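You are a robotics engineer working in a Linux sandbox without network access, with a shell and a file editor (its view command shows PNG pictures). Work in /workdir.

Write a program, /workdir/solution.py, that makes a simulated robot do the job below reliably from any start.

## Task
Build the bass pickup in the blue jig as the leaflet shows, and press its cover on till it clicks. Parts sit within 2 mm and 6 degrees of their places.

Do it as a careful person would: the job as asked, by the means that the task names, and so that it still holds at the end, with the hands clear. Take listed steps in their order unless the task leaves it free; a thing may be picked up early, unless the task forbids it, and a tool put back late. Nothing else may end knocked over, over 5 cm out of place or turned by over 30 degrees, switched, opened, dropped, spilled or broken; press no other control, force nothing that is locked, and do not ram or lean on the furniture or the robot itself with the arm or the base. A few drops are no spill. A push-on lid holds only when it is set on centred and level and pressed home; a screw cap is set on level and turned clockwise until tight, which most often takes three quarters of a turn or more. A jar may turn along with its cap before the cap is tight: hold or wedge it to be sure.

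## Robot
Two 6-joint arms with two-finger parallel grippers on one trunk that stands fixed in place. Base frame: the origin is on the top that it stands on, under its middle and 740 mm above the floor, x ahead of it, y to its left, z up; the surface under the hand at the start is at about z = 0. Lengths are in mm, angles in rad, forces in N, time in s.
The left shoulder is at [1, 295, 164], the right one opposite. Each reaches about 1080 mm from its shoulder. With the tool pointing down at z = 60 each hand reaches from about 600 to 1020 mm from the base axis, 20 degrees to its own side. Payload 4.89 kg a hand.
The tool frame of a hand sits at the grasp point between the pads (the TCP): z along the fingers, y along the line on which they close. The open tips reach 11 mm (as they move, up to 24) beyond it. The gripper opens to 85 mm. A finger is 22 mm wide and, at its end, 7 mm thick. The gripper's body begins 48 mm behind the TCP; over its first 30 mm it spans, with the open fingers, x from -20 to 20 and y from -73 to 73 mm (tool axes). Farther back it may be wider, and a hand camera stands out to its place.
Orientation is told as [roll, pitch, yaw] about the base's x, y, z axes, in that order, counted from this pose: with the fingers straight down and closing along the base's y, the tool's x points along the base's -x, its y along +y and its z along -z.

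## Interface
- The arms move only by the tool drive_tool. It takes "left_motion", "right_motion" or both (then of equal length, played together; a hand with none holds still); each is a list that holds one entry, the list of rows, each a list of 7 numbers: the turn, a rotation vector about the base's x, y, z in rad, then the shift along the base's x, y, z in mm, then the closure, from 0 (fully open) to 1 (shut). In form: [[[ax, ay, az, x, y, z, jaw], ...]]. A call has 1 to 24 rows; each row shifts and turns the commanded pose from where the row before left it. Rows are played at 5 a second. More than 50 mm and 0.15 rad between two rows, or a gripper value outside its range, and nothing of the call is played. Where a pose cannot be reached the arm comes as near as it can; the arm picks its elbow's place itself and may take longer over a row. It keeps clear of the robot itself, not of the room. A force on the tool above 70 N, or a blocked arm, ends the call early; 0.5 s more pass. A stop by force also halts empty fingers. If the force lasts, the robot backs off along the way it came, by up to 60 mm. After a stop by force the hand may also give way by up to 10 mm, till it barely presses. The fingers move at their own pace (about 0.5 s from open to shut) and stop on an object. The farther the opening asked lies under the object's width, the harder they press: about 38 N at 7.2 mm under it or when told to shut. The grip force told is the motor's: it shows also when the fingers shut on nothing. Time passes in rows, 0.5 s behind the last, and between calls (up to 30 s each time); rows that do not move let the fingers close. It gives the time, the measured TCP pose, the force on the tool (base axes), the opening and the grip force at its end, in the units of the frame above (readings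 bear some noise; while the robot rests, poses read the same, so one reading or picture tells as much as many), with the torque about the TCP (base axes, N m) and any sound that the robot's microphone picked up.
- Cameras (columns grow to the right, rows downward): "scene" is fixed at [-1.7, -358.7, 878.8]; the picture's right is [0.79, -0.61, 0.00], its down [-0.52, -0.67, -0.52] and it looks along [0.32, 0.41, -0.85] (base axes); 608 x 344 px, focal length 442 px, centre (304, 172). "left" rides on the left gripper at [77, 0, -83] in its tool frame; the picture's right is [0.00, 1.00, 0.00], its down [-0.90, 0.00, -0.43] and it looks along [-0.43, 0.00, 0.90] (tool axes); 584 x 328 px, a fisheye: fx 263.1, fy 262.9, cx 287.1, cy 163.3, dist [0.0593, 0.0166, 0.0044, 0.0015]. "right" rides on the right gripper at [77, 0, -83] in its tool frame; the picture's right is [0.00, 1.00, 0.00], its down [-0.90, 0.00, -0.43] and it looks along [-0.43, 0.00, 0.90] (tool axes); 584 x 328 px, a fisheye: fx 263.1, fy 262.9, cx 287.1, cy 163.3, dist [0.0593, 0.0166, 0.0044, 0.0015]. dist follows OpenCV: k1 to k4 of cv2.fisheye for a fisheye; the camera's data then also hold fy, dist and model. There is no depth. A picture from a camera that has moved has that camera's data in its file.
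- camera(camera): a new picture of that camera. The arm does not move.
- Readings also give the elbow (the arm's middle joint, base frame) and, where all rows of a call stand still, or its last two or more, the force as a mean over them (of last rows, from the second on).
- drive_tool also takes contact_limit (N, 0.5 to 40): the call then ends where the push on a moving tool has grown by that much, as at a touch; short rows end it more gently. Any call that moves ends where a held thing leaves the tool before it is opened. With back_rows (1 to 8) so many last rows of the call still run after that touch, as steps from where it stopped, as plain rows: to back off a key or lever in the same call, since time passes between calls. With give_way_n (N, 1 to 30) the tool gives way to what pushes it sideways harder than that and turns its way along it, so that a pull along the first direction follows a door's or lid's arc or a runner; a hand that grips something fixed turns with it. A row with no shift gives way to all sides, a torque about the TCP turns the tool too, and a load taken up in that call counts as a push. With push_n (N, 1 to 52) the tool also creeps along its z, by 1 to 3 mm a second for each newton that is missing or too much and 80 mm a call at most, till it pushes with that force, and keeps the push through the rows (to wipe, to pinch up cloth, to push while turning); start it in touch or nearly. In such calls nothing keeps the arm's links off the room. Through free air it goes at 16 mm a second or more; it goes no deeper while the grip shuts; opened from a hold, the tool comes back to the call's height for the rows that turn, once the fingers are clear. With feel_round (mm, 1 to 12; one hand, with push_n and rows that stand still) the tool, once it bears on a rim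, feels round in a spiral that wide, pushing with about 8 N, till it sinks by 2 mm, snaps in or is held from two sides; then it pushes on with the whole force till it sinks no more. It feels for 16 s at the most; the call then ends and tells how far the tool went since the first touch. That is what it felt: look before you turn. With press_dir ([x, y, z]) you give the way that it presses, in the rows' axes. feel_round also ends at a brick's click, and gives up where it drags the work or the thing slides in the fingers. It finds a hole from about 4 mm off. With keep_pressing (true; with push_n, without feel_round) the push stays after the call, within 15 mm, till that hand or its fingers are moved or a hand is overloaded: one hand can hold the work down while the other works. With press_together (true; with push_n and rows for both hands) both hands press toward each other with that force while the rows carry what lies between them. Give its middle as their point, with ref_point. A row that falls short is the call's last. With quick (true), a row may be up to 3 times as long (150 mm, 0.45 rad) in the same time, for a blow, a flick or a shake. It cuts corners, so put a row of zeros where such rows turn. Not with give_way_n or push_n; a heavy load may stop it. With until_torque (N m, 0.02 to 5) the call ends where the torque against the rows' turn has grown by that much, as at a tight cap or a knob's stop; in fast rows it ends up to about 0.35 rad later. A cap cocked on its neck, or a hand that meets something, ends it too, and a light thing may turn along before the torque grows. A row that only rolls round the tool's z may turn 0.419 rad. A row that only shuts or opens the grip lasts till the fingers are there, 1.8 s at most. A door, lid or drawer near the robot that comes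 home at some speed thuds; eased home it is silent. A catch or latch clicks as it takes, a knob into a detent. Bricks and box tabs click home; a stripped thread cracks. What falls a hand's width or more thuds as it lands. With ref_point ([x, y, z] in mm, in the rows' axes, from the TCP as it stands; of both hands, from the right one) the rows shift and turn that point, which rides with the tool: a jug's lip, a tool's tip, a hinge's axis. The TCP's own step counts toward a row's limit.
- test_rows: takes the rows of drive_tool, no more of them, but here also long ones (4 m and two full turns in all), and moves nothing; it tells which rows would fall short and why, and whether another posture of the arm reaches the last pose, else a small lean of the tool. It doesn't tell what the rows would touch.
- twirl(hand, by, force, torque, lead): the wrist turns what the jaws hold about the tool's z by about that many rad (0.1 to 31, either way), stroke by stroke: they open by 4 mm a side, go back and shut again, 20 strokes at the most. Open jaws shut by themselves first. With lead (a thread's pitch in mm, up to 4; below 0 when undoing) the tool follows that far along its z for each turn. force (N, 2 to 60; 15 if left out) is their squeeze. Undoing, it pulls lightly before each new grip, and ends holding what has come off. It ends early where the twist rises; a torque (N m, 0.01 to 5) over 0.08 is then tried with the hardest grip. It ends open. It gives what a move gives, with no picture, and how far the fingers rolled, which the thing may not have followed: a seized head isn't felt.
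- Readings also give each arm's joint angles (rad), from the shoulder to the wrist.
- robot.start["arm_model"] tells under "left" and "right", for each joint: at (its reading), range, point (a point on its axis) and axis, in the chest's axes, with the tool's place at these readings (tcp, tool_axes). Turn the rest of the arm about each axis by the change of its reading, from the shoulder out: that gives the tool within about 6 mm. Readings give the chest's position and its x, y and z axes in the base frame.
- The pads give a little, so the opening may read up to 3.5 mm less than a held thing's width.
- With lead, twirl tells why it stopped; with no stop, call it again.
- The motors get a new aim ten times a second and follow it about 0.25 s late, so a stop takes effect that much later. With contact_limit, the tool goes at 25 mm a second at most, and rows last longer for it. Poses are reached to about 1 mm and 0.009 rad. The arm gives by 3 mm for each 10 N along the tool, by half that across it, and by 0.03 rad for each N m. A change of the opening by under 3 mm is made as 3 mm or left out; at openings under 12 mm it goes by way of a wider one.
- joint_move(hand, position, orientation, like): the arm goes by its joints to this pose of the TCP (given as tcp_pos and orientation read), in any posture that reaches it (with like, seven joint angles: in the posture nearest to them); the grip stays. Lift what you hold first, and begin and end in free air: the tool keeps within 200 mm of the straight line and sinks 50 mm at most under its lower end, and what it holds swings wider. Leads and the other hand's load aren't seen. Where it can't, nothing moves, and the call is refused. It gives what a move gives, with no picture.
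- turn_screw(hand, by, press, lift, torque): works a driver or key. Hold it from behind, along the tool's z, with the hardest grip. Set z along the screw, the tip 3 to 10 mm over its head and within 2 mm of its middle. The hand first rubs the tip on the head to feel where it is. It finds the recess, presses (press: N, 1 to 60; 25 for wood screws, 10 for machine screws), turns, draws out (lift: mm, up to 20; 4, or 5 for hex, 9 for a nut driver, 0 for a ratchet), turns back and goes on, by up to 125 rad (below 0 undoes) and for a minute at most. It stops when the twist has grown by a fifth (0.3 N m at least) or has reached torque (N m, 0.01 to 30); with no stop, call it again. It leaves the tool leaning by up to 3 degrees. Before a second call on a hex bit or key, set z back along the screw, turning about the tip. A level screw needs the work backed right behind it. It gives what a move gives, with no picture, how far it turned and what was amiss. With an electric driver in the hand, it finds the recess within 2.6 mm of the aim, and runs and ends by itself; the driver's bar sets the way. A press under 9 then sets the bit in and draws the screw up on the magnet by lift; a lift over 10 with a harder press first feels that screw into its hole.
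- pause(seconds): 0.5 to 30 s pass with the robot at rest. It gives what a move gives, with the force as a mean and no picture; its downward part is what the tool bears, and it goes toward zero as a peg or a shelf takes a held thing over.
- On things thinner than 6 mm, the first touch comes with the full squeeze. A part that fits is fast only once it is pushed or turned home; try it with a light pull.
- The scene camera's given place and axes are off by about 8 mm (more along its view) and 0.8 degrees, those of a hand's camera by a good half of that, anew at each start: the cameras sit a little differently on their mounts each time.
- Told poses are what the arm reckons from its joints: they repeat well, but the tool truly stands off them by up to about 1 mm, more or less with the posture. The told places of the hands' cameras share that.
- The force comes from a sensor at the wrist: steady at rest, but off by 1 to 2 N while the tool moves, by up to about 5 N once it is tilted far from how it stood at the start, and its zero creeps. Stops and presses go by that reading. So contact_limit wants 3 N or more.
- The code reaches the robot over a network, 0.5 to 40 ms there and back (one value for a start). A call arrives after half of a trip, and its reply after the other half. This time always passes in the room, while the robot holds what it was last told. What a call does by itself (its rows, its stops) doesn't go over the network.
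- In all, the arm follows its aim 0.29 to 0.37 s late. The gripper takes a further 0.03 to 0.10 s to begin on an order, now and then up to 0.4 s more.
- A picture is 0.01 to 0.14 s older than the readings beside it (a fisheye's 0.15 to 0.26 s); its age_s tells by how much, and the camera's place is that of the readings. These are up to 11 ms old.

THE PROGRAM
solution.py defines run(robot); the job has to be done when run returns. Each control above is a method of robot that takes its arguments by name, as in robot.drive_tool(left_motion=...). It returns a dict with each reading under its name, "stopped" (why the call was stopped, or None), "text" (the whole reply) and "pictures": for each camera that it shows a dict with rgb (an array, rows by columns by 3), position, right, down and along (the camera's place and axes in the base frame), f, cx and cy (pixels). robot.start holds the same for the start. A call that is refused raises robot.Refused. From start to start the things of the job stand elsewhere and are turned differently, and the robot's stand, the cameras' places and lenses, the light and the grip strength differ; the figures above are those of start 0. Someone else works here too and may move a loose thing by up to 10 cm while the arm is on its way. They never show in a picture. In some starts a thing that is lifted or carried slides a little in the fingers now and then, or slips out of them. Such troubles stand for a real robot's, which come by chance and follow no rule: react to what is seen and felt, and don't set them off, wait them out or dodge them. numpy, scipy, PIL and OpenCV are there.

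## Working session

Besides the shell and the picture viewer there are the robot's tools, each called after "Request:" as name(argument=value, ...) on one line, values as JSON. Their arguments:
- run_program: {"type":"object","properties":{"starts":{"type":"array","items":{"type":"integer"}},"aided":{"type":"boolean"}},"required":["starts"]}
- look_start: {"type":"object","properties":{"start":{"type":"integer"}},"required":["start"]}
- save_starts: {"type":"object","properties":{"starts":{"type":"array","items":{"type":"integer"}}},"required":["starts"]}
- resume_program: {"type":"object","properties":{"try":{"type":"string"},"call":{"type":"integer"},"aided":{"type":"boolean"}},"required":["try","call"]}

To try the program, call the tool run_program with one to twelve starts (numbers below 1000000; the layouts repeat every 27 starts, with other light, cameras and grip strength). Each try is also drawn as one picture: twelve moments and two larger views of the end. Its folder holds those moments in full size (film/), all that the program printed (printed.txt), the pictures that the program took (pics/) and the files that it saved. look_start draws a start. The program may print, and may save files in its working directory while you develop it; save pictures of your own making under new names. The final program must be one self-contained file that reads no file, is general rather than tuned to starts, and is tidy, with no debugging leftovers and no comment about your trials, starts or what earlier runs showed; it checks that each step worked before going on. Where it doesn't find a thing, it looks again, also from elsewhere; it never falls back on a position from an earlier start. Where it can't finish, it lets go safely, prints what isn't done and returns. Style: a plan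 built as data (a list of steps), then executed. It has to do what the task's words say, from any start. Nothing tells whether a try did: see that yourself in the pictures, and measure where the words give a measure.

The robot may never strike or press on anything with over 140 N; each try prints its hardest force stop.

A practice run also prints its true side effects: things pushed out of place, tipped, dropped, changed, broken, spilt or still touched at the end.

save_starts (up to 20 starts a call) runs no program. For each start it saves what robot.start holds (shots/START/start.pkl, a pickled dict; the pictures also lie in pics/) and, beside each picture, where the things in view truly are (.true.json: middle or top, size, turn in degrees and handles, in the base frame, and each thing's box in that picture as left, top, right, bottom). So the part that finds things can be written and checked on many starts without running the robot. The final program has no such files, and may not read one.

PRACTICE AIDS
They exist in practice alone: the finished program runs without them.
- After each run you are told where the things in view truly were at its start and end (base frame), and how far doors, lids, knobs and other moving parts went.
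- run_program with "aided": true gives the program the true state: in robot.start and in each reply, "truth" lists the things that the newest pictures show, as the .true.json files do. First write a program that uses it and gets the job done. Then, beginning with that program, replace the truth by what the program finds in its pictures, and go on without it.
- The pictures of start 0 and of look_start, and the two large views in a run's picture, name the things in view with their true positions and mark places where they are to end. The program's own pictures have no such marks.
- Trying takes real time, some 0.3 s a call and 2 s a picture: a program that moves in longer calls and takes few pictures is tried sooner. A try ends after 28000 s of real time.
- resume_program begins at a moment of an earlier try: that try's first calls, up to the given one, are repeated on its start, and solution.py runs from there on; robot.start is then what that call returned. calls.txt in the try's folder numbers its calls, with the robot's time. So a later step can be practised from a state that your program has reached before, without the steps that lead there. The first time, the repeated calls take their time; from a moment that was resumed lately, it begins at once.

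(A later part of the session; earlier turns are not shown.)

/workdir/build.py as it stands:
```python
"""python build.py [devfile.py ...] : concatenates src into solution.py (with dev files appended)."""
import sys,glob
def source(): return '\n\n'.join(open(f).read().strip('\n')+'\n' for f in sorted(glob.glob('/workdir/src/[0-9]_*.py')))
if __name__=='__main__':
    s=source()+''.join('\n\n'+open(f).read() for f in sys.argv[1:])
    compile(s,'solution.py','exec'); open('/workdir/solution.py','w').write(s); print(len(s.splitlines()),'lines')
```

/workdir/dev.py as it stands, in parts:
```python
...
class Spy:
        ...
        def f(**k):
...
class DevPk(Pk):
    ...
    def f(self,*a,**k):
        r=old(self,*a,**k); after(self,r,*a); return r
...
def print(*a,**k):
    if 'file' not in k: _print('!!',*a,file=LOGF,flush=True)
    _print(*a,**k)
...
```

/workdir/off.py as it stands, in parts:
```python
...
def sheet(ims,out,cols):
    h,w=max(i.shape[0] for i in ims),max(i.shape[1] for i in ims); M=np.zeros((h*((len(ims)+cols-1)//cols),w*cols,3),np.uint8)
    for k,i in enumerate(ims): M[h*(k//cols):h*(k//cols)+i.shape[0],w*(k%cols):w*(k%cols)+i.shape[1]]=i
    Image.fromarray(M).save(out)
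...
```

```bash
cd /workdir && cat src/7_job.py
```

```text
# ---------------------------------------------------------------- handling the parts

LONGEST_DROP = 7.6      # a part is let go no higher over its seat than this
SNAP_FORCE = 36.0
ATTEMPTS = 9
LEFT_TRAY = (PLATE, SPACER, MAGNET)
TAMP_OPENINGS = {SPACER: 10.0, COVER: 38.0}
# How far a part may be from where it is thought to be, along and about its own axes.
IN_THE_HAND = (1.0, 0.4, 0.5, 0.005, 0.008, 0.006)
POLE_IN_HAND = (2.0, 0.25, 0.4, 0.005, 0.03, 1e-4)
SLID_IN_HAND = (3.0, 0.3, 2.0, 0.005, 0.08, 0.005)
# Where to try, along and across the seat, as long as a flat part bears on a rim.
TRIES = [(0, 0), (0, 0), (0.8, 0), (-0.8, 0), (0, 0.7), (0, -0.7), (1.6, 0), (-1.6, 0)]


class Job(Scout):
    """Moves the parts into the jig."""

    def __init__(self, robot):
        super().__init__(robot)
        self.failed = []        # the hand's frames in grasps that came to nothing
        self.part = None        # the part at work, until it is known to rest somewhere

    # ------------------------------------------------ taking

    def go_to_grasp(self, thing):
        """Bring a hand over a thing for the best grasp in reach. Tells that grasp, or None."""
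        rig = self.rig
        grasps = roomy_grasps(thing, rig.obstacles(thing))
        for arm in rig.arms.values():
            choices = [(grasp.cost + 0.3 * abs(pose[5] - arm.aim[5]) + 15 * self.failures(grasp), grasp, pose)
                       for grasp in grasps for pose in rig.windings(arm, grasp.hand)]
            for _, grasp, pose in sorted(choices, key=lambda choice: choice[0]):
                if rig.reaches(arm, pose) and rig.reaches(arm, backed(pose, HOVER)):
                    self.use(arm)
                    if rig.travel(arm, backed(pose, HOVER), grasp.opening, then=[pose, raised(pose, 40)]):
                        return grasp
        return None

    def failures(self, grasp):
        """How often a grasp much like this one has failed."""
        changes = [step_between(grasp.hand, hand @ turn) for hand in self.failed for turn in HALF_TURNS]
        return sum(norm(change[:3]) < 5 and norm(change[3:]) < 0.15 for change in changes)

    def take(self, thing, grasp):
        """Look once more, go down to a thing, grip it and lift it."""
        rig, arm, before, name = self.rig, self.arm, thing.frame, thing.shape.name
        self.failed.append(grasp.hand)
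        if not self.confirm(thing):
            raise Trouble(f"the {name} is no longer where it was")
        change = frame(*(thing.position - before[:3, 3])) if thing.shape is POLE else thing.frame @ inv(before)
        pose = pose_of(change @ grasp.hand @ frame(y=-arm.middle), arm.aim[5])
        rig.drive(arm, backed(pose, 25))
        if rig.creep(arm, backed(pose, 7), force=5, step=5):
            rig.creep(arm, backed(pose, -2 * grasp.feel))
        if norm(rig.pose(arm)[:3] - pose[:3]) > 2.2:
            rig.drive(arm, backed(arm.aim, 25), step=8)
            raise Trouble(f"the hand met something before it got to the {name}")
        rig.set_opening(arm, grasp.width - 8)
        if not grasp.width - 4 < rig.width(arm) < grasp.width + 1.5:
            rig.set_opening(arm, grasp.opening)
            raise Trouble(f"the fingers missed the {name}")
        self.hold(thing, grasp.width)
        self.failed.pop()
        rig.drive(arm, raised(arm.aim, 8), step=3)
        rig.drive(arm, raised(arm.aim, 32), step=12)

    def hold(self, thing, width):
        """Note that the hand holds a thing: the pads bring it to their middle and square to them."""
        arm = self.arm
        grip = inv(frame(*self.rig.pose(arm))) @ thing.frame
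        pitch = np.arctan2(grip[0, 2], grip[2, 2]) if thing.shape is POLE else np.arctan2(-grip[2, 0], grip[0, 0])
        turn = {"roll": np.pi / 2} if width == POLE_LONG else {"pitch": wrap(pitch, np.pi)}
        arm.held, arm.span, thing.views = thing, width, []
        arm.grip = arm.taken = frame(grip[0, 3], arm.middle, grip[2, 3], **turn)

    def release(self):
        rig, arm = self.rig, self.arm
        pressing = max(rig.force(arm)[2] - 1, 0)
        if pressing > 2:
            rig.drive(arm, raised(arm.aim, pressing / 3.3), step=1.5)
        arm.held = None
        rig.drive(arm, arm.aim, opening=arm.span + 8, settle=1)
        rig.drive(arm, backed(arm.aim, 12), step=4)
        rig.drive(arm, raised(arm.aim, 18))

    def way_to_rest(self):
        """How to put the held thing on the bench, a pole piece upright if the grip allows. Tells the
        frames of the thing and of the hand, and of the hand as it will take the thing again."""
        arm = self.arm
        if arm.held.shape is not POLE:
            return np.eye(4), inv(arm.grip), inv(arm.grip)
        (x, _, z), axis = arm.grip[:3, 3], arm.grip[:3, 2]
        if arm.span != POLE_LONG and foot_room(x, z + POLE_REACH, np.arctan2(axis[0], axis[2])) > 1.5:
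            standing = frame(z=POLE_LONG / 2)
            return standing, standing @ inv(arm.grip), frame(z=POLE_LONG - 5 + POLE_REACH)
        lying = frame(z=POLE_RADIUS, yaw=np.pi / 2 * (arm.span == POLE_LONG))
        low = -z + POLE_LONG / 2 * abs(axis[2]) + POLE_RADIUS * norm(axis[:2])
        return (lying @ frame(pitch=np.pi / 2), frame(x=-x, z=max(low, POLE_REACH)),
                lying @ frame(pitch=STEEPEST) @ frame(x=-5, z=POLE_REACH + 3))

    def set_down(self):
        """Put what the hand holds on a free place of the bench, where it is easy to take again."""
        rig, arm, thing = self.rig, self.arm, self.arm.held
        rest, hand, again = self.way_to_rest()
        others = [other for other in rig.obstacles() if other.shape is not BENCH_TOP]
        outline, points = apply(rest, skin(thing.shape.boxes, 10)), hand_skin(arm.span + 12)
        spots = apply(rig.bench.frame, [(x, y, 0) for x in range(-200, 120, 25) for y in range(-210, 211, 30)])
        places = [frame(x, y, yaw=yaw_of(rig.bench.frame) + turn * np.pi / 4)
                  for x, y, _ in spots[gaps(spots, others, 40.0) > 24] for turn in range(8)]
        choices = [(norm(pose[:2] - arm.aim[:2]) + norm(place[:3, 3] - rig.bench.position) + 30 * abs(pose[5] - arm.aim[5]),
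                    pose, place) for place in places for pose in rig.windings(arm, place @ hand)]
        for _, pose, place in sorted(choices, key=lambda choice: choice[0]):
            next_grip = pose_of(place @ again, pose[5])
            poses = [pose, raised(pose, 48), backed(next_grip, HOVER), next_grip]
            if (gaps(apply(place, outline), others).min() > 18 and rig.clearance(points, poses, others) > 6
                    and rig.travel(arm, raised(pose, 48), then=poses)):
                rig.creep(arm, raised(pose, 6), step=6)
                rig.creep(arm, raised(pose, -4), force=3, step=0.7)
                thing.frame = frame(*(rig.pose(arm) - pose)[:2]) @ place @ rest
                return self.release()
        rig.creep(arm, raised(arm.aim, -arm.aim[2]), force=3, step=3)
        self.release()

    # ------------------------------------------------ placing

    def seat_of(self, step):
        return self.built[step.host].frame @ frame(*step.offset)

    def seat_poses(self, step):
        """The poses in which the hand would hold its part in its seat, the nearest first."""
        arm, seat = self.arm, self.seat_of(step)
        poses = [pose for turn in HALF_TURNS for pose in self.rig.windings(arm, seat @ turn @ inv(arm.grip))]
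        return sorted(poses, key=lambda pose: abs(pose[5] - arm.aim[5]))

    def lowest(self, pose):
        """How near to such a pose the hand may go before a finger would touch what is built."""
        points = swept_tips(self.arm.span, self.arm.span + 8)
        return next(height for height in np.arange(0, 99, 0.5)
                    if self.rig.clearance(points, [raised(pose, height)], self.built.values()) > 0.7)

    def headroom(self, step):
        """How high over its seat a part passes everything that is built."""
        top = max(thing.position[2] + thing.shape.high[2] for thing in self.built.values())
        return top - self.seat_of(step)[2, 3] - step.shape.low[2]

    def hover(self, step, seated):
        """Where to stop over the jig before going down to a pose. A pole piece stops over the jig's
        bare margin, against whose blue its outline shows."""
        pose = raised(seated, self.headroom(step) + 22)
        if step.shape is POLE:
            jig, seat = self.built["jig"].frame, self.seat_of(step)[:3, 3]
            ahead, side = np.sign([frame(*seated)[:3, 0] @ jig[:3, 0], spot(inv(jig), seat)[1]])
            pose[:2] += (spot(jig, (-45 * ahead, 41 * side, 0)) - seat)[:2]
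        return pose

    def go_over_seat(self, step):
        """Carry the part to the jig. Tells whether the grip on it allows to seat it."""
        rig, arm = self.rig, self.arm
        return any(rig.reaches(arm, pose) and self.lowest(pose) < LONGEST_DROP
                   and rig.travel(arm, self.hover(step, pose), then=[raised(pose, 20), pose])
                   for pose in self.seat_poses(step))

    def gauge_pole(self):
        """Fit the outline of the pole piece in the hand to a new picture, which is returned."""
        arm, view = self.arm, self.look()
        outline = Thing(POLE_OUTLINE, view.hand @ arm.grip)
        shifts = np.arange(-4, 4.1, 0.25)
        frames = np.array([view.hand @ frame(x=x) @ arm.grip for x in shifts])
        merits = support(outline, frames, [view], [], 0.7) * np.exp(-0.5 * (shifts / 5) ** 2)
        outline.frame = frames[merits.argmax()]
        fit([outline], [view], POLE_IN_HAND, reaches=(1.5, 1.25, 1.25))
        arm.held.frame, arm.grip = outline.frame, inv(view.hand) @ outline.frame
        return view

    def watch_grip(self):
        """Fit the flat part in the hand to a new picture, which is returned. If it seems to have slid,
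        it is sought anew with the help of a second picture that has another background."""
        arm, view = self.arm, self.look()
        held = arm.held
        held.frame = view.hand @ arm.grip
        fit([held], [view], IN_THE_HAND, expected=view.hand @ arm.taken)
        arm.grip = inv(view.hand) @ held.frame
        if agreement([held], [view]) > 0.62:
            arm.middle += 0.3 * (arm.grip[1, 3] - arm.middle)
            return view
        self.rig.drive(arm, arm.aim + [9, 9, 18, 0, 0, 0], settle=2)
        earlier, view = copy.copy(view), self.look()
        earlier.told, earlier.fingers = view.told, view.fingers
        held.frame = view.hand @ arm.grip
        slid = Thing(held.shape, held.frame)
        home_in(slid, [earlier, view], SLID_IN_HAND, rounds=5)
        fit([slid], [earlier, view], SLID_IN_HAND, expected=held.frame)
        self.slide = (agreement([held], [earlier, view]), agreement([slid], [earlier, view]), inv(view.hand) @ slid.frame)
        if agreement([slid], [earlier, view]) > agreement([held], [earlier, view]) + 0.15:
            held.frame = slid.frame
            arm.grip = arm.taken = inv(view.hand) @ slid.frame
        return view

    def sight(self, step, view):
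        """Fit the jig and the host of a step's part to a picture. Tells whether the jig is still there."""
        if not self.refit(view, 0.4):
            return False
        if step.host != "jig":
            fit([self.built[step.host]], [view], 0.3 * IN_ITS_PLAY, self.screens())
        return True

    def insert(self, step, aside):
        """Lower the part into its seat as far as the fingers may go. Tells whether it went in."""
        rig, arm = self.rig, self.arm
        seated = self.seat_poses(step)[0]
        seated[:3] += self.seat_of(step)[:3, :2] @ aside
        lowest = max(self.lowest(seated) - 1, -1.0)
        rig.drive(arm, raised(seated, step.entry + 4), step=2)
        if rig.creep(arm, raised(seated, step.entry + 2.5), step=0.5):
            rig.creep(arm, raised(seated, step.entry - 2), force=5, step=0.4)
        if step.shape is POLE and rig.pose(arm)[2] > seated[2] + step.entry - 1.6:
            rig.drive(arm, arm.aim, settle=2, push_n=7, feel_round=3.5, press_dir=[0, 0, -1])
        for force in (5, 8, 11):
            if rig.pose(arm)[2] < seated[2] + max(lowest, 0) + 1.5:
                break
            rig.creep(arm, np.r_[arm.aim[:2], seated[2] + lowest, arm.aim[3:]], force=force, step=1)
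        return rig.pose(arm)[2] < seated[2] + min(step.entry - 1.3, LONGEST_DROP)

    def snap(self):
        """Press the cover down till it clicks."""
        self.rig.creep(self.arm, raised(self.arm.aim, -16), force=SNAP_FORCE)

    def tamp(self, step):
        """Press a part home with the finger tips, rubbing it round if it stands a little proud of its
        seat. Tells whether it ends at the right height."""
        rig, arm, shape = self.rig, self.arm, step.shape
        opening = TAMP_OPENINGS.get(shape, 0.0)
        hand = self.seat_of(step) @ frame(z=shape.face[0, 2] + tip_reach(opening))
        flush = min((pose for turn in HALF_TURNS for pose in rig.windings(arm, hand @ turn)),
                    key=lambda pose: abs(pose[5] - arm.aim[5]))
        rig.drive(arm, raised(flush, max(arm.aim[2] - flush[2], 24)), opening=opening, settle=2)
        rig.creep(arm, raised(flush, 10), force=5, step=5)
        self.felt = []
        for radius in (0, 1.5, 3):
            if radius:
                circle = np.c_[ring(0, 0, 0, radius, 12)[:, :3], np.zeros((12, 3))]
                rig.drive(arm, *(arm.aim + circle), arm.aim, step=0.7, push_n=4)
            rig.creep(arm, np.r_[arm.aim[:2], flush[2] - 4, arm.aim[3:]], force=10, step=1.5)
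            if shape is COVER and rig.pose(arm)[2] < flush[2] + 4:
                self.snap()
            proud = rig.pose(arm)[2] - flush[2]
            self.felt.append(proud)
            if not 1.6 < proud < 12:
                break
        rig.drive(arm, raised(arm.aim, 8), raised(arm.aim, 26), step=9)
        return abs(proud) < 1.6

    def looks_seated(self, step, thing):
        """Whether a new picture shows a part down in its seat."""
        self.rig.drive(self.arm, raised(self.arm.aim, 20), opening=JAW_SPAN, settle=2)
        view, others = self.look(), self.screens(thing)
        thing.frame = self.seat_of(step)
        self.refit(view, 1.0)
        seat = thing.frame = self.seat_of(step)
        if thing.shape is POLE:
            heights = np.arange(-2, 12, 0.5)
            merits = pole_merit(np.array([seat @ frame(z=z) for z in heights]), [view], [], 0.7)
            self.note = (merits.max(), heights[merits.argmax()])
            return merits.max() > 0.1 and heights[merits.argmax()] < 1.8
        if thing.shape is not MAGNET:
            fit([thing], [view], IN_ITS_PLAY, others)
        self.note = agreement([thing], [view], others, 1.75)
        return self.note > 0.4 and (thing.shape is not MAGNET or has_its_colour(thing, [view], others))

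    def check_seat(self, step, thing):
        """Whether a part that has been let go sits right, to the eye and to the touch."""
        if step.shape is POLE or (step.shape is COVER and self.rig.clicked):
            return self.looks_seated(step, thing) or self.tamp(step)
        return self.tamp(step) and self.looks_seated(step, thing)

    def place(self, step):
        """Seat the part that hangs over the jig, and let it go."""
        rig, arm, is_pole = self.rig, self.arm, step.shape is POLE
        watch = self.gauge_pole if is_pole else self.watch_grip
        if not self.sight(step, watch()):
            self.follow_jig()
            if not (self.go_over_seat(step) and self.sight(step, watch())):
                raise Trouble("the jig has been moved out of reach")
        if is_pole:
            rig.drive(arm, raised(self.seat_poses(step)[0], self.headroom(step) + 14), step=15)
        for aside in TRIES[:1] if is_pole else TRIES:
            rig.creep(arm, raised(self.seat_poses(step)[0], step.entry + 6), force=6, step=5, settle=2)
            self.sight(step, self.look() if is_pole else watch())
            if self.insert(step, aside):
                rig.clicked = False
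                if step.shape is COVER:
                    self.snap()
                return self.release()
        raise Trouble(f"the {step.shape.name} did not go in")

    # ------------------------------------------------ one step of the plan

    def fetch(self, step):
        """Bring a hand over a part for a step: first one that lies on the jig, else the handiest.
        Tells the part and the grasp."""
        def trouble(thing):
            on_jig = gaps(thing.position[None], [self.built["jig"]])[0] < 30 and thing.position[2] > 20
            return norm(thing.position - self.seat_of(step)[:3, 3]) + 500 * tilt_of(thing.frame) - 2000 * on_jig

        for search in (False, True):
            if search and self.missing(step.shape):
                self.search(step.shape, spot(self.rig.bench.frame, (0, 205 if step.shape in LEFT_TRAY else -205, 0)))
            for thing in sorted(self.stock(step.shape), key=trouble):
                grasp = self.go_to_grasp(thing)
                if grasp:
                    return thing, grasp
        raise Stuck(f"there is no {step.shape.name} that a hand can take")

    def attempt(self, step):
        """Take a part and seat it, or put it down for a better grip. Tells whether it is seated."""
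        thing, grasp = self.fetch(step)
        self.part = thing
        self.take(thing, grasp)
        if not (grasp.direct and self.go_over_seat(step)):
            self.set_down()
            if thing.shape is POLE and tilt_of(thing.frame) > 0.05 and not self.inspect(thing):
                raise Trouble("the pole piece has rolled away")
            self.part = None
            return False
        self.place(step)
        if not self.check_seat(step, thing):
            raise Trouble(f"the {step.shape.name} is not in its seat")
        return True

    def recover(self, step):
        """After a mishap, put the part down or find where it is. Tells whether that is in its seat."""
        rig, arm, thing = self.rig, self.arm, self.part
        point = thing.position
        rig.drive(arm, raised(arm.aim, 25), step=10)
        if arm.held:
            self.set_down()
            self.part = None
            return False
        if norm(point[:2] - self.seat_of(step)[:2, 3]) < 20 and self.tamp(step):
            if self.looks_seated(step, thing) or step.shape is POLE:
                return True
        self.part = None
        self.mishaps.append(point)
        rig.loose.remove(thing)
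        self.search(thing.shape, point)
        return False

    def build(self, step):
        """Fetch a part, put it in its seat and check it there; after a mishap, try again."""
        for _ in range(ATTEMPTS):
            try:
                if (self.part and self.recover(step)) or self.attempt(step):
                    self.built[step.name], self.part = self.part, None
                    return
            except Trouble as trouble:
                print(f"{step.name}: {trouble}")
        raise Stuck(f"the {step.name} could not be fitted")

    def withdraw(self):
        """Put down whatever is still held and take the hand clear of the work."""
        rig, arm = self.rig, self.arm
        if arm.held:
            with contextlib.suppress(Trouble):
                rig.drive(arm, raised(arm.aim, 25), step=10)
                self.set_down()
        with contextlib.suppress(Trouble):
            rig.park(arm)
```

```bash
cd /workdir && cat off.py offrun.py t31.py summ.py; nproc; free -g
```

```text
"""offline helpers"""
import pickle,json,glob,time,sys
import build
from PIL import Image
exec(build.source())
np.set_printoptions(suppress=True,precision=2,linewidth=160)
def load_pic(path):
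    p=json.load(open(path[:-4]+'.json')); p['rgb']=np.array(Image.open(path).convert('RGB')); return p
class Fake:
    class Refused(Exception): pass
    def __init__(s,start):
        s.start=start; s.rd=dict(start); s.rd['text']=''; s.rd['stopped']=None
    def test_rows(s,**k): return {'text':''}
    def drive_tool(s,**k):
        for n in('left','right'):
            for r in k.get(n+'_motion',[[]])[0]:
                F=frame(*s.rd[n+'_tcp_pos'],*s.rd[n+'_orientation']); F[:3,3]+=r[3:6]; F[:3,:3]=Rotation.from_rotvec(r[:3]).as_matrix()@F[:3,:3]
                p=pose_of(F); s.rd[n+'_tcp_pos']=p[:3]; s.rd[n+'_orientation']=p[3:]; s.rd[n+'_width']=85*(1-r[6])
        return dict(s.rd)
def truth(s):
    seen={}
    for c in ['scene','left','right']:
        for t in json.load(open(f'shots/{s}/pics/000_{c}.true.json'))['things']: seen[(t['name'],tuple(t['centre']))]=t
    return list(seen.values())
def load_run(folder):
    L=pickle.load(open(folder+'/log.pkl','rb')); st=L['start']
    st['pictures']={c:load_pic(f'{folder}/pics/000_{c}.png') for c in('left','right','scene')}
    rig=Rig(Fake(st)); files=[f for f in sorted(glob.glob(folder+'/pics/*.png')) if '/000_' not in f]
    views=[]
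    for f,(tag,name,w) in zip(files,L['log']):
        v=View(load_pic(f),rig.arms[name],w); v.tag=tag; v.file=f; views.append(v)
    rig.set_bench(L['bench'])
    return rig,views,L
def overlay(view,things,scale=2,others=None,crop=None):
    im=cv2.resize(view.rgb.clip(0,255).astype(np.uint8),None,fx=scale,fy=scale,interpolation=cv2.INTER_CUBIC)
    for t in things:
        e,pl=visible_edges(t,view,things if others is None else others)
        if len(e):
            for p in view.project(apply(pl,e[:,:3])): cv2.circle(im,tuple(int(x) for x in np.round((p+.5)*scale-.5)),1 if scale>2 else 0,(255,0,255) if t.shape is not POLE else (0,255,0),-1)
    if crop is not None:
        c=(view.project(np.array(crop[0],float))*scale).astype(int); h=int(crop[1]*scale)
        im=np.pad(im,((h,h),(h,h),(0,0))); c=np.clip(c,0,[im.shape[1]-2*h-1,im.shape[0]-2*h-1]); im=im[c[1]:c[1]+2*h,c[0]:c[0]+2*h]
    return im
def sheet(ims,out,cols):
    h,w=max(i.shape[0] for i in ims),max(i.shape[1] for i in ims); M=np.zeros((h*((len(ims)+cols-1)//cols),w*cols,3),np.uint8)
    for k,i in enumerate(ims): M[h*(k//cols):h*(k//cols)+i.shape[0],w*(k%cols):w*(k%cols)+i.shape[1]]=i
    Image.fromarray(M).save(out)
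RUNS=['runs/007_start7']+sorted(glob.glob('runs/008_start*'))
def num(r): return int(r.split('start')[-1])
def load_cal(r):
    rig,V,L=load_run(r); m,j,t,sl=pickle.load(open('cal.pkl','rb'))[r]; rig.arms['right'].mount=m; rig.set_bench(t)
    for v,s in zip(V,sl): v.slack=s
    return rig,V,Thing(JIG,j)
SH={s.name:s for s in(JIG,PLATE,SPACER,MAGNET,COIL,COVER)}
def load_parts(r):
    rig,V,jig=load_cal(r); K=[Thing(SH[n],f) for n,f in pickle.load(open('parts.pkl','rb'))[r]]
    return rig,V,K
def true_poles(r): return [t for t in truth(num(r)%27) if 'pole' in t['name']]
from off import *
SH.update({'pole piece':POLE})
def load_v(folder):
    """views of a dev run with the things as the program believed them"""
    L=pickle.load(open(folder+'/vlog.pkl','rb'))
    st=pickle.load(open('shots/0/start.pkl','rb'))
    st['pictures']={c:load_pic(f'{folder}/pics/000_{c}.png') for c in('left','right','scene')} if glob.glob(folder+'/pics/000_left.png') else st['pictures']
    return L,st
def view_of(folder,e,rig):
    if 'pic' in e:
        arm=copy.copy(rig.arms[e['arm']]); arm.mount=e['mount']; p=dict(e['pic']); p['rgb']=cv2.imdecode(p['rgb'],1); v=View(p,arm,e['opening'])
        T=[Thing(SH[n],f) for n,f,h,b in e['things']]
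        for t,(n,f,h,b) in zip(T,e['things']): t.held,t.built=h,b
        return v,T
    cams=[int(l.split()[0]) for l in open(folder+'/calls.txt') if 'camera' in l]
    f=[x for x in sorted(glob.glob(folder+'/pics/*.png')) if '/000_' not in x][cams.index(e['call'])]
    arm=copy.copy(rig.arms[e['arm']]); arm.mount=e['mount']
    v=View(load_pic(f),arm,e['opening'])
    T=[Thing(SH[n],f) for n,f,h,b in e['things']]
    for t,(n,f,h,b) in zip(T,e['things']): t.held,t.built=h,b
    return v,T
def P(f): return np.r_[f[:3,3],np.degrees(Rotation.from_matrix(f[:3,:3]).as_euler('xyz'))]
from rep import *
ims=[]
for d,first,pos,yaw in (('016_start57',1,(359,138),177),('016_start62',4,(303,-104),107)):
    R=Run(d); print(R.cams,len(R.fs)); arm=R.rig.arms['right']
    vs=[R.V(c) for c in R.cams]
    for v in vs[:first]:
        F=find_parts(JIG,[v],[],1,[0.0]); print([(P(t.frame),agreement([t],[v])) for t in F])
    jig=Thing(JIG,levelled(F[0].frame)); views=vs[first:]
    calibrate(arm,views,[jig],[],(16,12,10,8,6,5,4,3,2.5,2,1.5,1.25))
    print(P(jig.frame),P(arm.mount),agreement([jig],views),[round(agreement([jig],[v]),2) for v in views])
    ims+=[overlay(v,[jig],1) for v in [vs[0]]+views[:5]]
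sheet(ims,'v/a.png',3)
import sys,re,glob
for d in sorted(glob.glob(sys.argv[1]+'*'),key=lambda d:int(d.split('start')[-1])):
    L=open(d+'/log.txt').read().splitlines(); out=[]; step=None; n=0; notes=[]
    for l in L:
        if l.startswith('=='): step=int(l.split()[1])
        elif l.startswith(' insert False'): notes.append(f'{step}x')
        elif l.startswith(' tamp') and (len(l.split('[')[1].strip(' ]').split())>1 or 'False' in l): notes.append(f'{step}tamp'+l[l.index('['):])
        elif l.startswith(' slide?'): notes.append(f'{step}slide'+l[8:l.index(']')+1])
        elif l.startswith(' seat') and 'False' in l: notes.append(f'{step}look?')
        elif l.startswith(' gauge') and abs(float(l.split('[')[1].split()[0]))>1: notes.append(f'{step}g'+l.split('[')[1].split()[0])
        elif 'fe=3.5' in l: notes.append(f'{step}feel')
        elif l.startswith(' INJECT'): notes.append(f'{step}INJ')
        elif l.startswith(' set_down'): notes.append(f'{step}sd')
        elif l.startswith(' grasp left'): notes.append(f'{step}L')
        elif l.startswith(' search'): notes.append(f'{step}search(m{l.split("missing")[1].split()[0]})')
        elif l.startswith('!!'): notes.append(f'\n      [{l[3:]}]')
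        elif 'heard' in l: notes.append(f'{step}:'+re.search(r"heard: ([^']*)",l)[1])
        elif 'stopped' in l and 'left the tool' not in l: notes.append(f'{step}STOPPED')
        elif re.match(r'\S*(Error|Trouble|Refused)',l): notes.append('\n    FAIL '+l[:200])
    print(d.split('/')[-1],'last step',step,L[-1][:40],'|',' '.join(notes))
2
               total        used        free      shared  buff/cache   available
Mem:               3           0           3           0           0           3
Swap:              0           0           0
```

```bash
cd /workdir && cp -r src src_old4 && python t31.py && python summ.py runs/016
```

```text
[6, 9, 12, 15, 19, 22, 25] 7
[(array([353.15, 141.38,  -1.77,  -0.33,  -0.21, 176.35]), np.float64(0.7638508344738228))]
[354.02 140.37   0.01  -0.     0.   175.86] [-0.81 -0.23 -2.56 -0.65 -0.14  0.44] 0.4571378064493175 [np.float64(0.84), np.float64(0.31), np.float64(0.24), np.float64(0.17), np.float64(0.28), np.float64(0.22)]
[6, 9, 12, 15, 18, 21, 24, 28, 31, 34] 10
[]
[]
[]
[(array([ 309.5 , -103.78,   -0.62,   -0.1 ,   -0.21,  106.38]), np.float64(0.6133294851376266))]
[ 305.92 -103.9     0.01    0.     -0.    105.1 ] [ 1.6   1.24 -3.74  0.34 -0.4   1.48] 0.31307644914354466 [np.float64(0.32), np.float64(0.15), np.float64(0.14), np.float64(0.41), np.float64(0.41), np.float64(0.35)]
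016_start56 last step 3    #219 r n4 d [-0.7 -0.   8. ] co=6 ->  | 
      [far magnet: the fingers missed the magnet] 3search(m0) 3slide[0.5  0.67] 3x 3x 3x 3x 3x
016_start57 last step None END calls 26 cpu 3 | 
      [Stopped: the right camera could not be calibrated] 
      [Not done: baseplate, far spacer, near spacer, far magnet, near magnet, far coil, near coil, far pole piece 1, far pole piece 2, far pole piece 3, far pole piece 4, far pole piece 5, near pole piece 1, near pole piece 2, near pole piece 3, near pole piece 4, near pole piece 5, cover]
016_start58 last step 17 END calls 932 cpu 260 | 
      [near coil: the coil slipped out of the fingers] 6search(m0) 
      [far pole piece 1: the pole piece slipped out of the fingers] 7search(m0) 8INJ 8feel 9sd 9feel 10feel 11look? 12g-1.02 12look? 13sd 13g2.21 13INJ 13feel 14sd 14feel 15sd 15sd 15sd 15sd 
      [near pole piece 4: the pole piece slipped out of the fingers] 15search(m0) 15sd 15sd 15feel 16sd 
      [cover: the jig is nowhere to be seen] 17sd 
      [cover: the jig is nowhere to be seen] 17sd 
      [cover: the jig is nowhere to be seen] 17sd 17:snap 
      [The pickup is built and its cover is on.]
016_start62 last step None END calls 36 cpu 4 | 
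      [Stopped: the right camera could not be calibrated] 
      [Not done: baseplate, far spacer, near spacer, far magnet, near magnet, far coil, near coil, far pole piece 1, far pole piece 2, far pole piece 3, far pole piece 4, far pole piece 5, near pole piece 1, near pole piece 2, near pole piece 3, near pole piece 4, near pole piece 5, cover]
016_start64 last step 4 END calls 261 cpu 206 | 
      [near magnet: the fingers missed the magnet] 4search(m0) 
      [Stopped: there is no magnet that a hand can take] 
      [Not done: near magnet, far coil, near coil, far pole piece 1, far pole piece 2, far pole piece 3, far pole piece 4, far pole piece 5, near pole piece 1, near pole piece 2, near pole piece 3, near pole piece 4, near pole piece 5, cover]
016_start65 last step None    #67 r n3 d [-2.25  7.58 -1.24]  -> [4 | 
016_start68 last step 17 END calls 632 cpu 202 | 3slide[0.55 0.57] 8INJ 11feel 12feel 13INJ 13feel 14look? 
      [near pole piece 4: the pole piece is no longer where it was] 15search(m0) 15feel 15look? 16sd 16sd 17x 17x 17x 17x 17:snap 
      [The pickup is built and its cover is on.]
016_start72 last step 0    #214 r n1 d [0. 0. 0.]  -> [219.1  46 | 0L 0slide[0.36 0.93] 
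      [baseplate: the jig has been moved out of reach] 0sd 
      [baseplate: the baseplate slipped out of the fingers] 0search(m0) 
      [baseplate: the baseplate slipped out of the fingers] 0search(m0) 
      [baseplate: the baseplate slipped out of the fingers]
016_start74 last step 17 END calls 738 cpu 201 | 0L 
      [baseplate: the fingers missed the baseplate] 0search(m0) 0L 
      [baseplate: the fingers missed the baseplate] 0search(m0) 0L 
      [baseplate: the fingers missed the baseplate] 0search(m0) 0L 
      [baseplate: the fingers missed the baseplate] 0search(m0) 0L 
      [baseplate: the fingers missed the baseplate] 0search(m0) 0L 
      [baseplate: the fingers missed the baseplate] 0search(m0) 0L 
      [baseplate: the fingers missed the baseplate] 0search(m0) 0L 
      [baseplate: the baseplate slipped out of the fingers] 0search(m0) 
      [near spacer: the spacer is no longer where it was] 2search(m0) 7feel 8INJ 8feel 9feel 10feel 11look? 12g-1.25 12feel 13g-1.34 13INJ 14feel 16sd 16feel 17:snap 
      [The pickup is built and its cover is on.]
016_start75 last step 17 END calls 608 cpu 196 | 3slide[0.73 0.75] 8INJ 8feel 10look? 13g-1.71 13INJ 13feel 13look? 15sd 16sd 16sd 17:snap 
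      [The pickup is built and its cover is on.]
016_start77 last step 17 END calls 584 cpu 213 | 8INJ 8feel 12g1.72 13g1.1 13INJ 13feel 
      [near pole piece 3: the pole piece is no longer where it was] 14search(m0) 14look? 15g1.2 16sd 16g1.49 17:snap 
      [The pickup is built and its cover is on.]
016_start78 last step 17 END calls 827 cpu 203 | 0L 0slide[0.76 0.99] 8INJ 8feel 13INJ 13feel 14look? 15sd 15g1.09 16feel 16look? 
      [cover: the jig has been moved out of reach] 17sd 
      [cover: the jig has been moved out of reach] 17sd 
      [cover: the jig has been moved out of reach] 17sd 
      [cover: the jig has been moved out of reach] 17sd 
      [cover: the jig has been moved out of reach] 17sd 
      [cover: the jig has been moved out of reach] 17sd 
      [cover: the jig has been moved out of reach] 17sd 
      [cover: the jig has been moved out of reach] 17sd 
      [cover: the jig has been moved out of reach] 
      [Stopped: the cover could not be fitted] 
      [Not done: cover] 17sd
```

View /workdir/v/a.png

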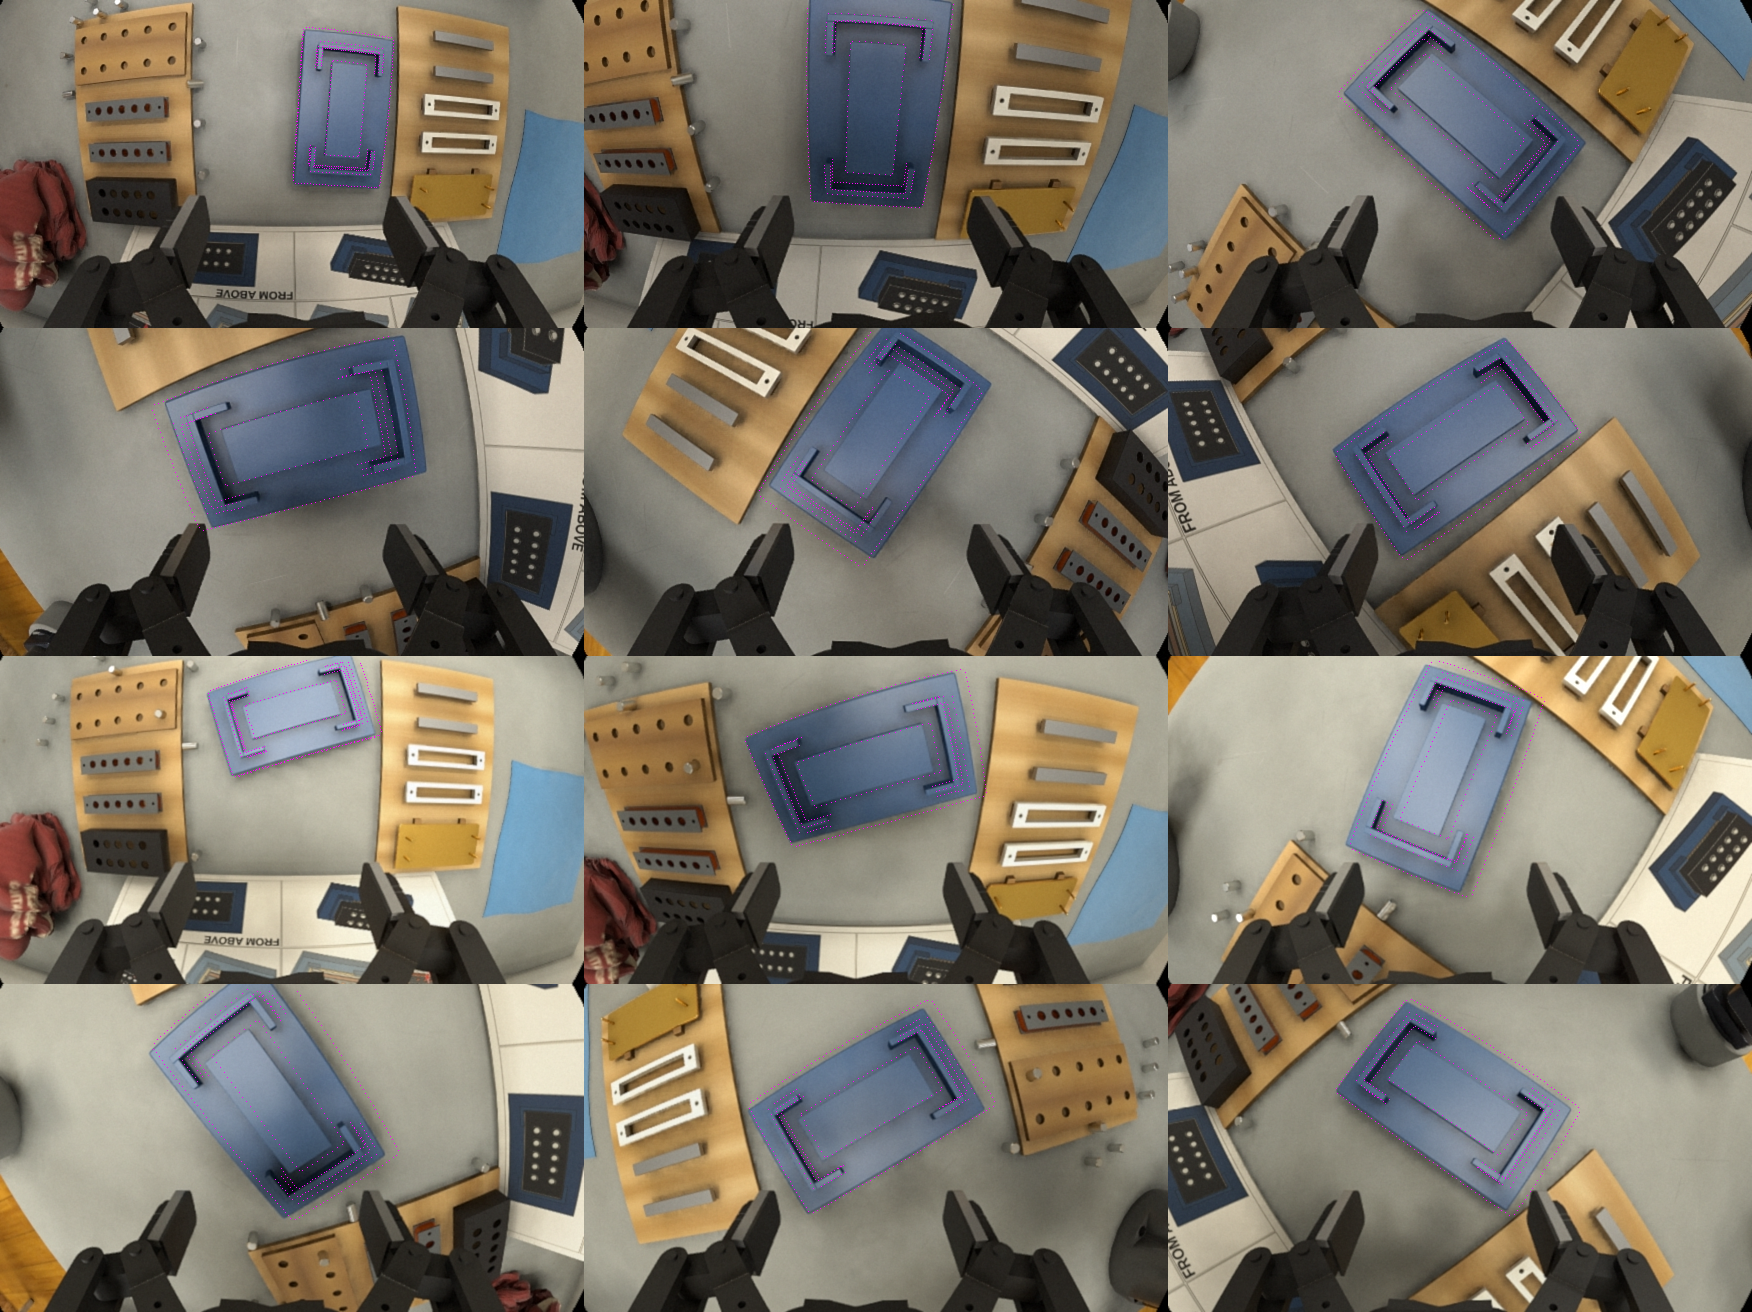

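```bash
cd /workdir && ls runs; ls runs/016_start72 | grep -v '^o[0-9]' ; cat > t35.py <<'E'
from rep import *
ims=[]
for d in sorted(glob.glob('runs/0*_start*')):
    if int(d[5:8])<7: continue
    fs=[x for x in sorted(glob.glob(d+'/pics/*.png'),key=lambda f:int(f.split('/')[-1].split('_')[0])) if '/000_' not in x]
    if not fs: continue
    rgb=np.array(Image.open(fs[0]).convert('RGB')).astype(np.float32)
    r,g,b=np.moveaxis(np.log(cv2.GaussianBlur(rgb,(0,0),1)+10),2,0)
    bl=b-r; grey=np.median(bl[20:200,180:400][abs(bl[20:200,180:400])<.3])
    print(d,round(float(grey),2),np.percentile(bl[20:200,180:400][bl[20:200,180:400]>grey+.15],[10,50,90]))
    ims.append(cv2.resize(np.hstack([rgb,np.repeat(((bl-grey)*400).clip(0,255)[...,None],3,2)]).astype(np.uint8),None,fx=.4,fy=.4,interpolation=cv2.INTER_AREA))
sheet(ims,'v/a.png',4)
E
python t35.py
```

```text
003_start0
004_start0
005_start0
006_start0
007_start0
007_start7
008_start27
008_start28
008_start31
008_start39
008_start41
008_start44
008_start46
008_start47
008_start50
008_start52
009_start0
010_start0
011_start0
012_start1
012_start12
012_start19
012_start7
013_start0
014_start1
014_start12
014_start19
014_start7
015_start7
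016_start56
016_start57
016_start58
016_start62
016_start64
016_start65
016_start68
016_start72
016_start74
016_start75
016_start77
016_start78
log.txt
pics
printed.txt
solution.py
state00.pkl
runs/007_start7 -0.08 [0.17 0.28 0.4 ]
runs/008_start27 -0.07 [0.17 0.25 0.34]
runs/008_start28 -0.18 [0.07 0.14 0.23]
runs/008_start31 -0.09 [0.13 0.19 0.23]
runs/008_start39 -0.07 [0.23 0.36 0.45]
runs/008_start41 -0.12 [0.14 0.2  0.27]
runs/008_start44 -0.08 [0.19 0.26 0.34]
runs/008_start46 -0.18 [0.07 0.14 0.23]
runs/008_start47 -0.13 [0.12 0.17 0.25]
runs/008_start50 -0.06 [0.2  0.25 0.33]
runs/008_start52 -0.07 [0.2  0.28 0.36]
runs/009_start0 -0.03 [0.24 0.31 0.38]
runs/010_start0 -0.03 [0.24 0.3  0.38]
runs/011_start0 -0.03 [0.24 0.31 0.38]
runs/012_start1 -0.04 [0.23 0.31 0.41]
runs/012_start12 -0.11 [0.19 0.32 0.41]
runs/012_start19 -0.1 [0.16 0.23 0.32]
runs/012_start7 -0.08 [0.17 0.28 0.4 ]
runs/013_start0 -0.04 [0.21 0.35 0.49]
runs/014_start1 -0.04 [0.24 0.31 0.41]
runs/014_start12 -0.11 [0.18 0.32 0.41]
runs/014_start19 -0.1 [0.16 0.24 0.32]
runs/014_start7 -0.08 [0.16 0.28 0.4 ]
runs/015_start7 -0.09 [0.16 0.26 0.39]
runs/016_start56 -0.01 [0.27 0.34 0.42]
runs/016_start57 -0.08 [0.17 0.3  0.42]
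runs/016_start58 -0.09 [0.14 0.2  0.29]
runs/016_start62 -0.11 [0.13 0.18 0.23]
runs/016_start64 -0.15 [0.09 0.14 0.21]
runs/016_start65 -0.14 [0.12 0.18 0.27]
runs/016_start68 0.01 [0.26 0.31 0.37]
runs/016_start72 -0.09 [0.18 0.26 0.36]
runs/016_start74 -0.03 [0.21 0.26 0.33]
runs/016_start75 -0.05 [0.19 0.25 0.32]
runs/016_start77 -0.09 [0.19 0.26 0.33]
runs/016_start78 -0.13 [0.12 0.19 0.3 ]
```

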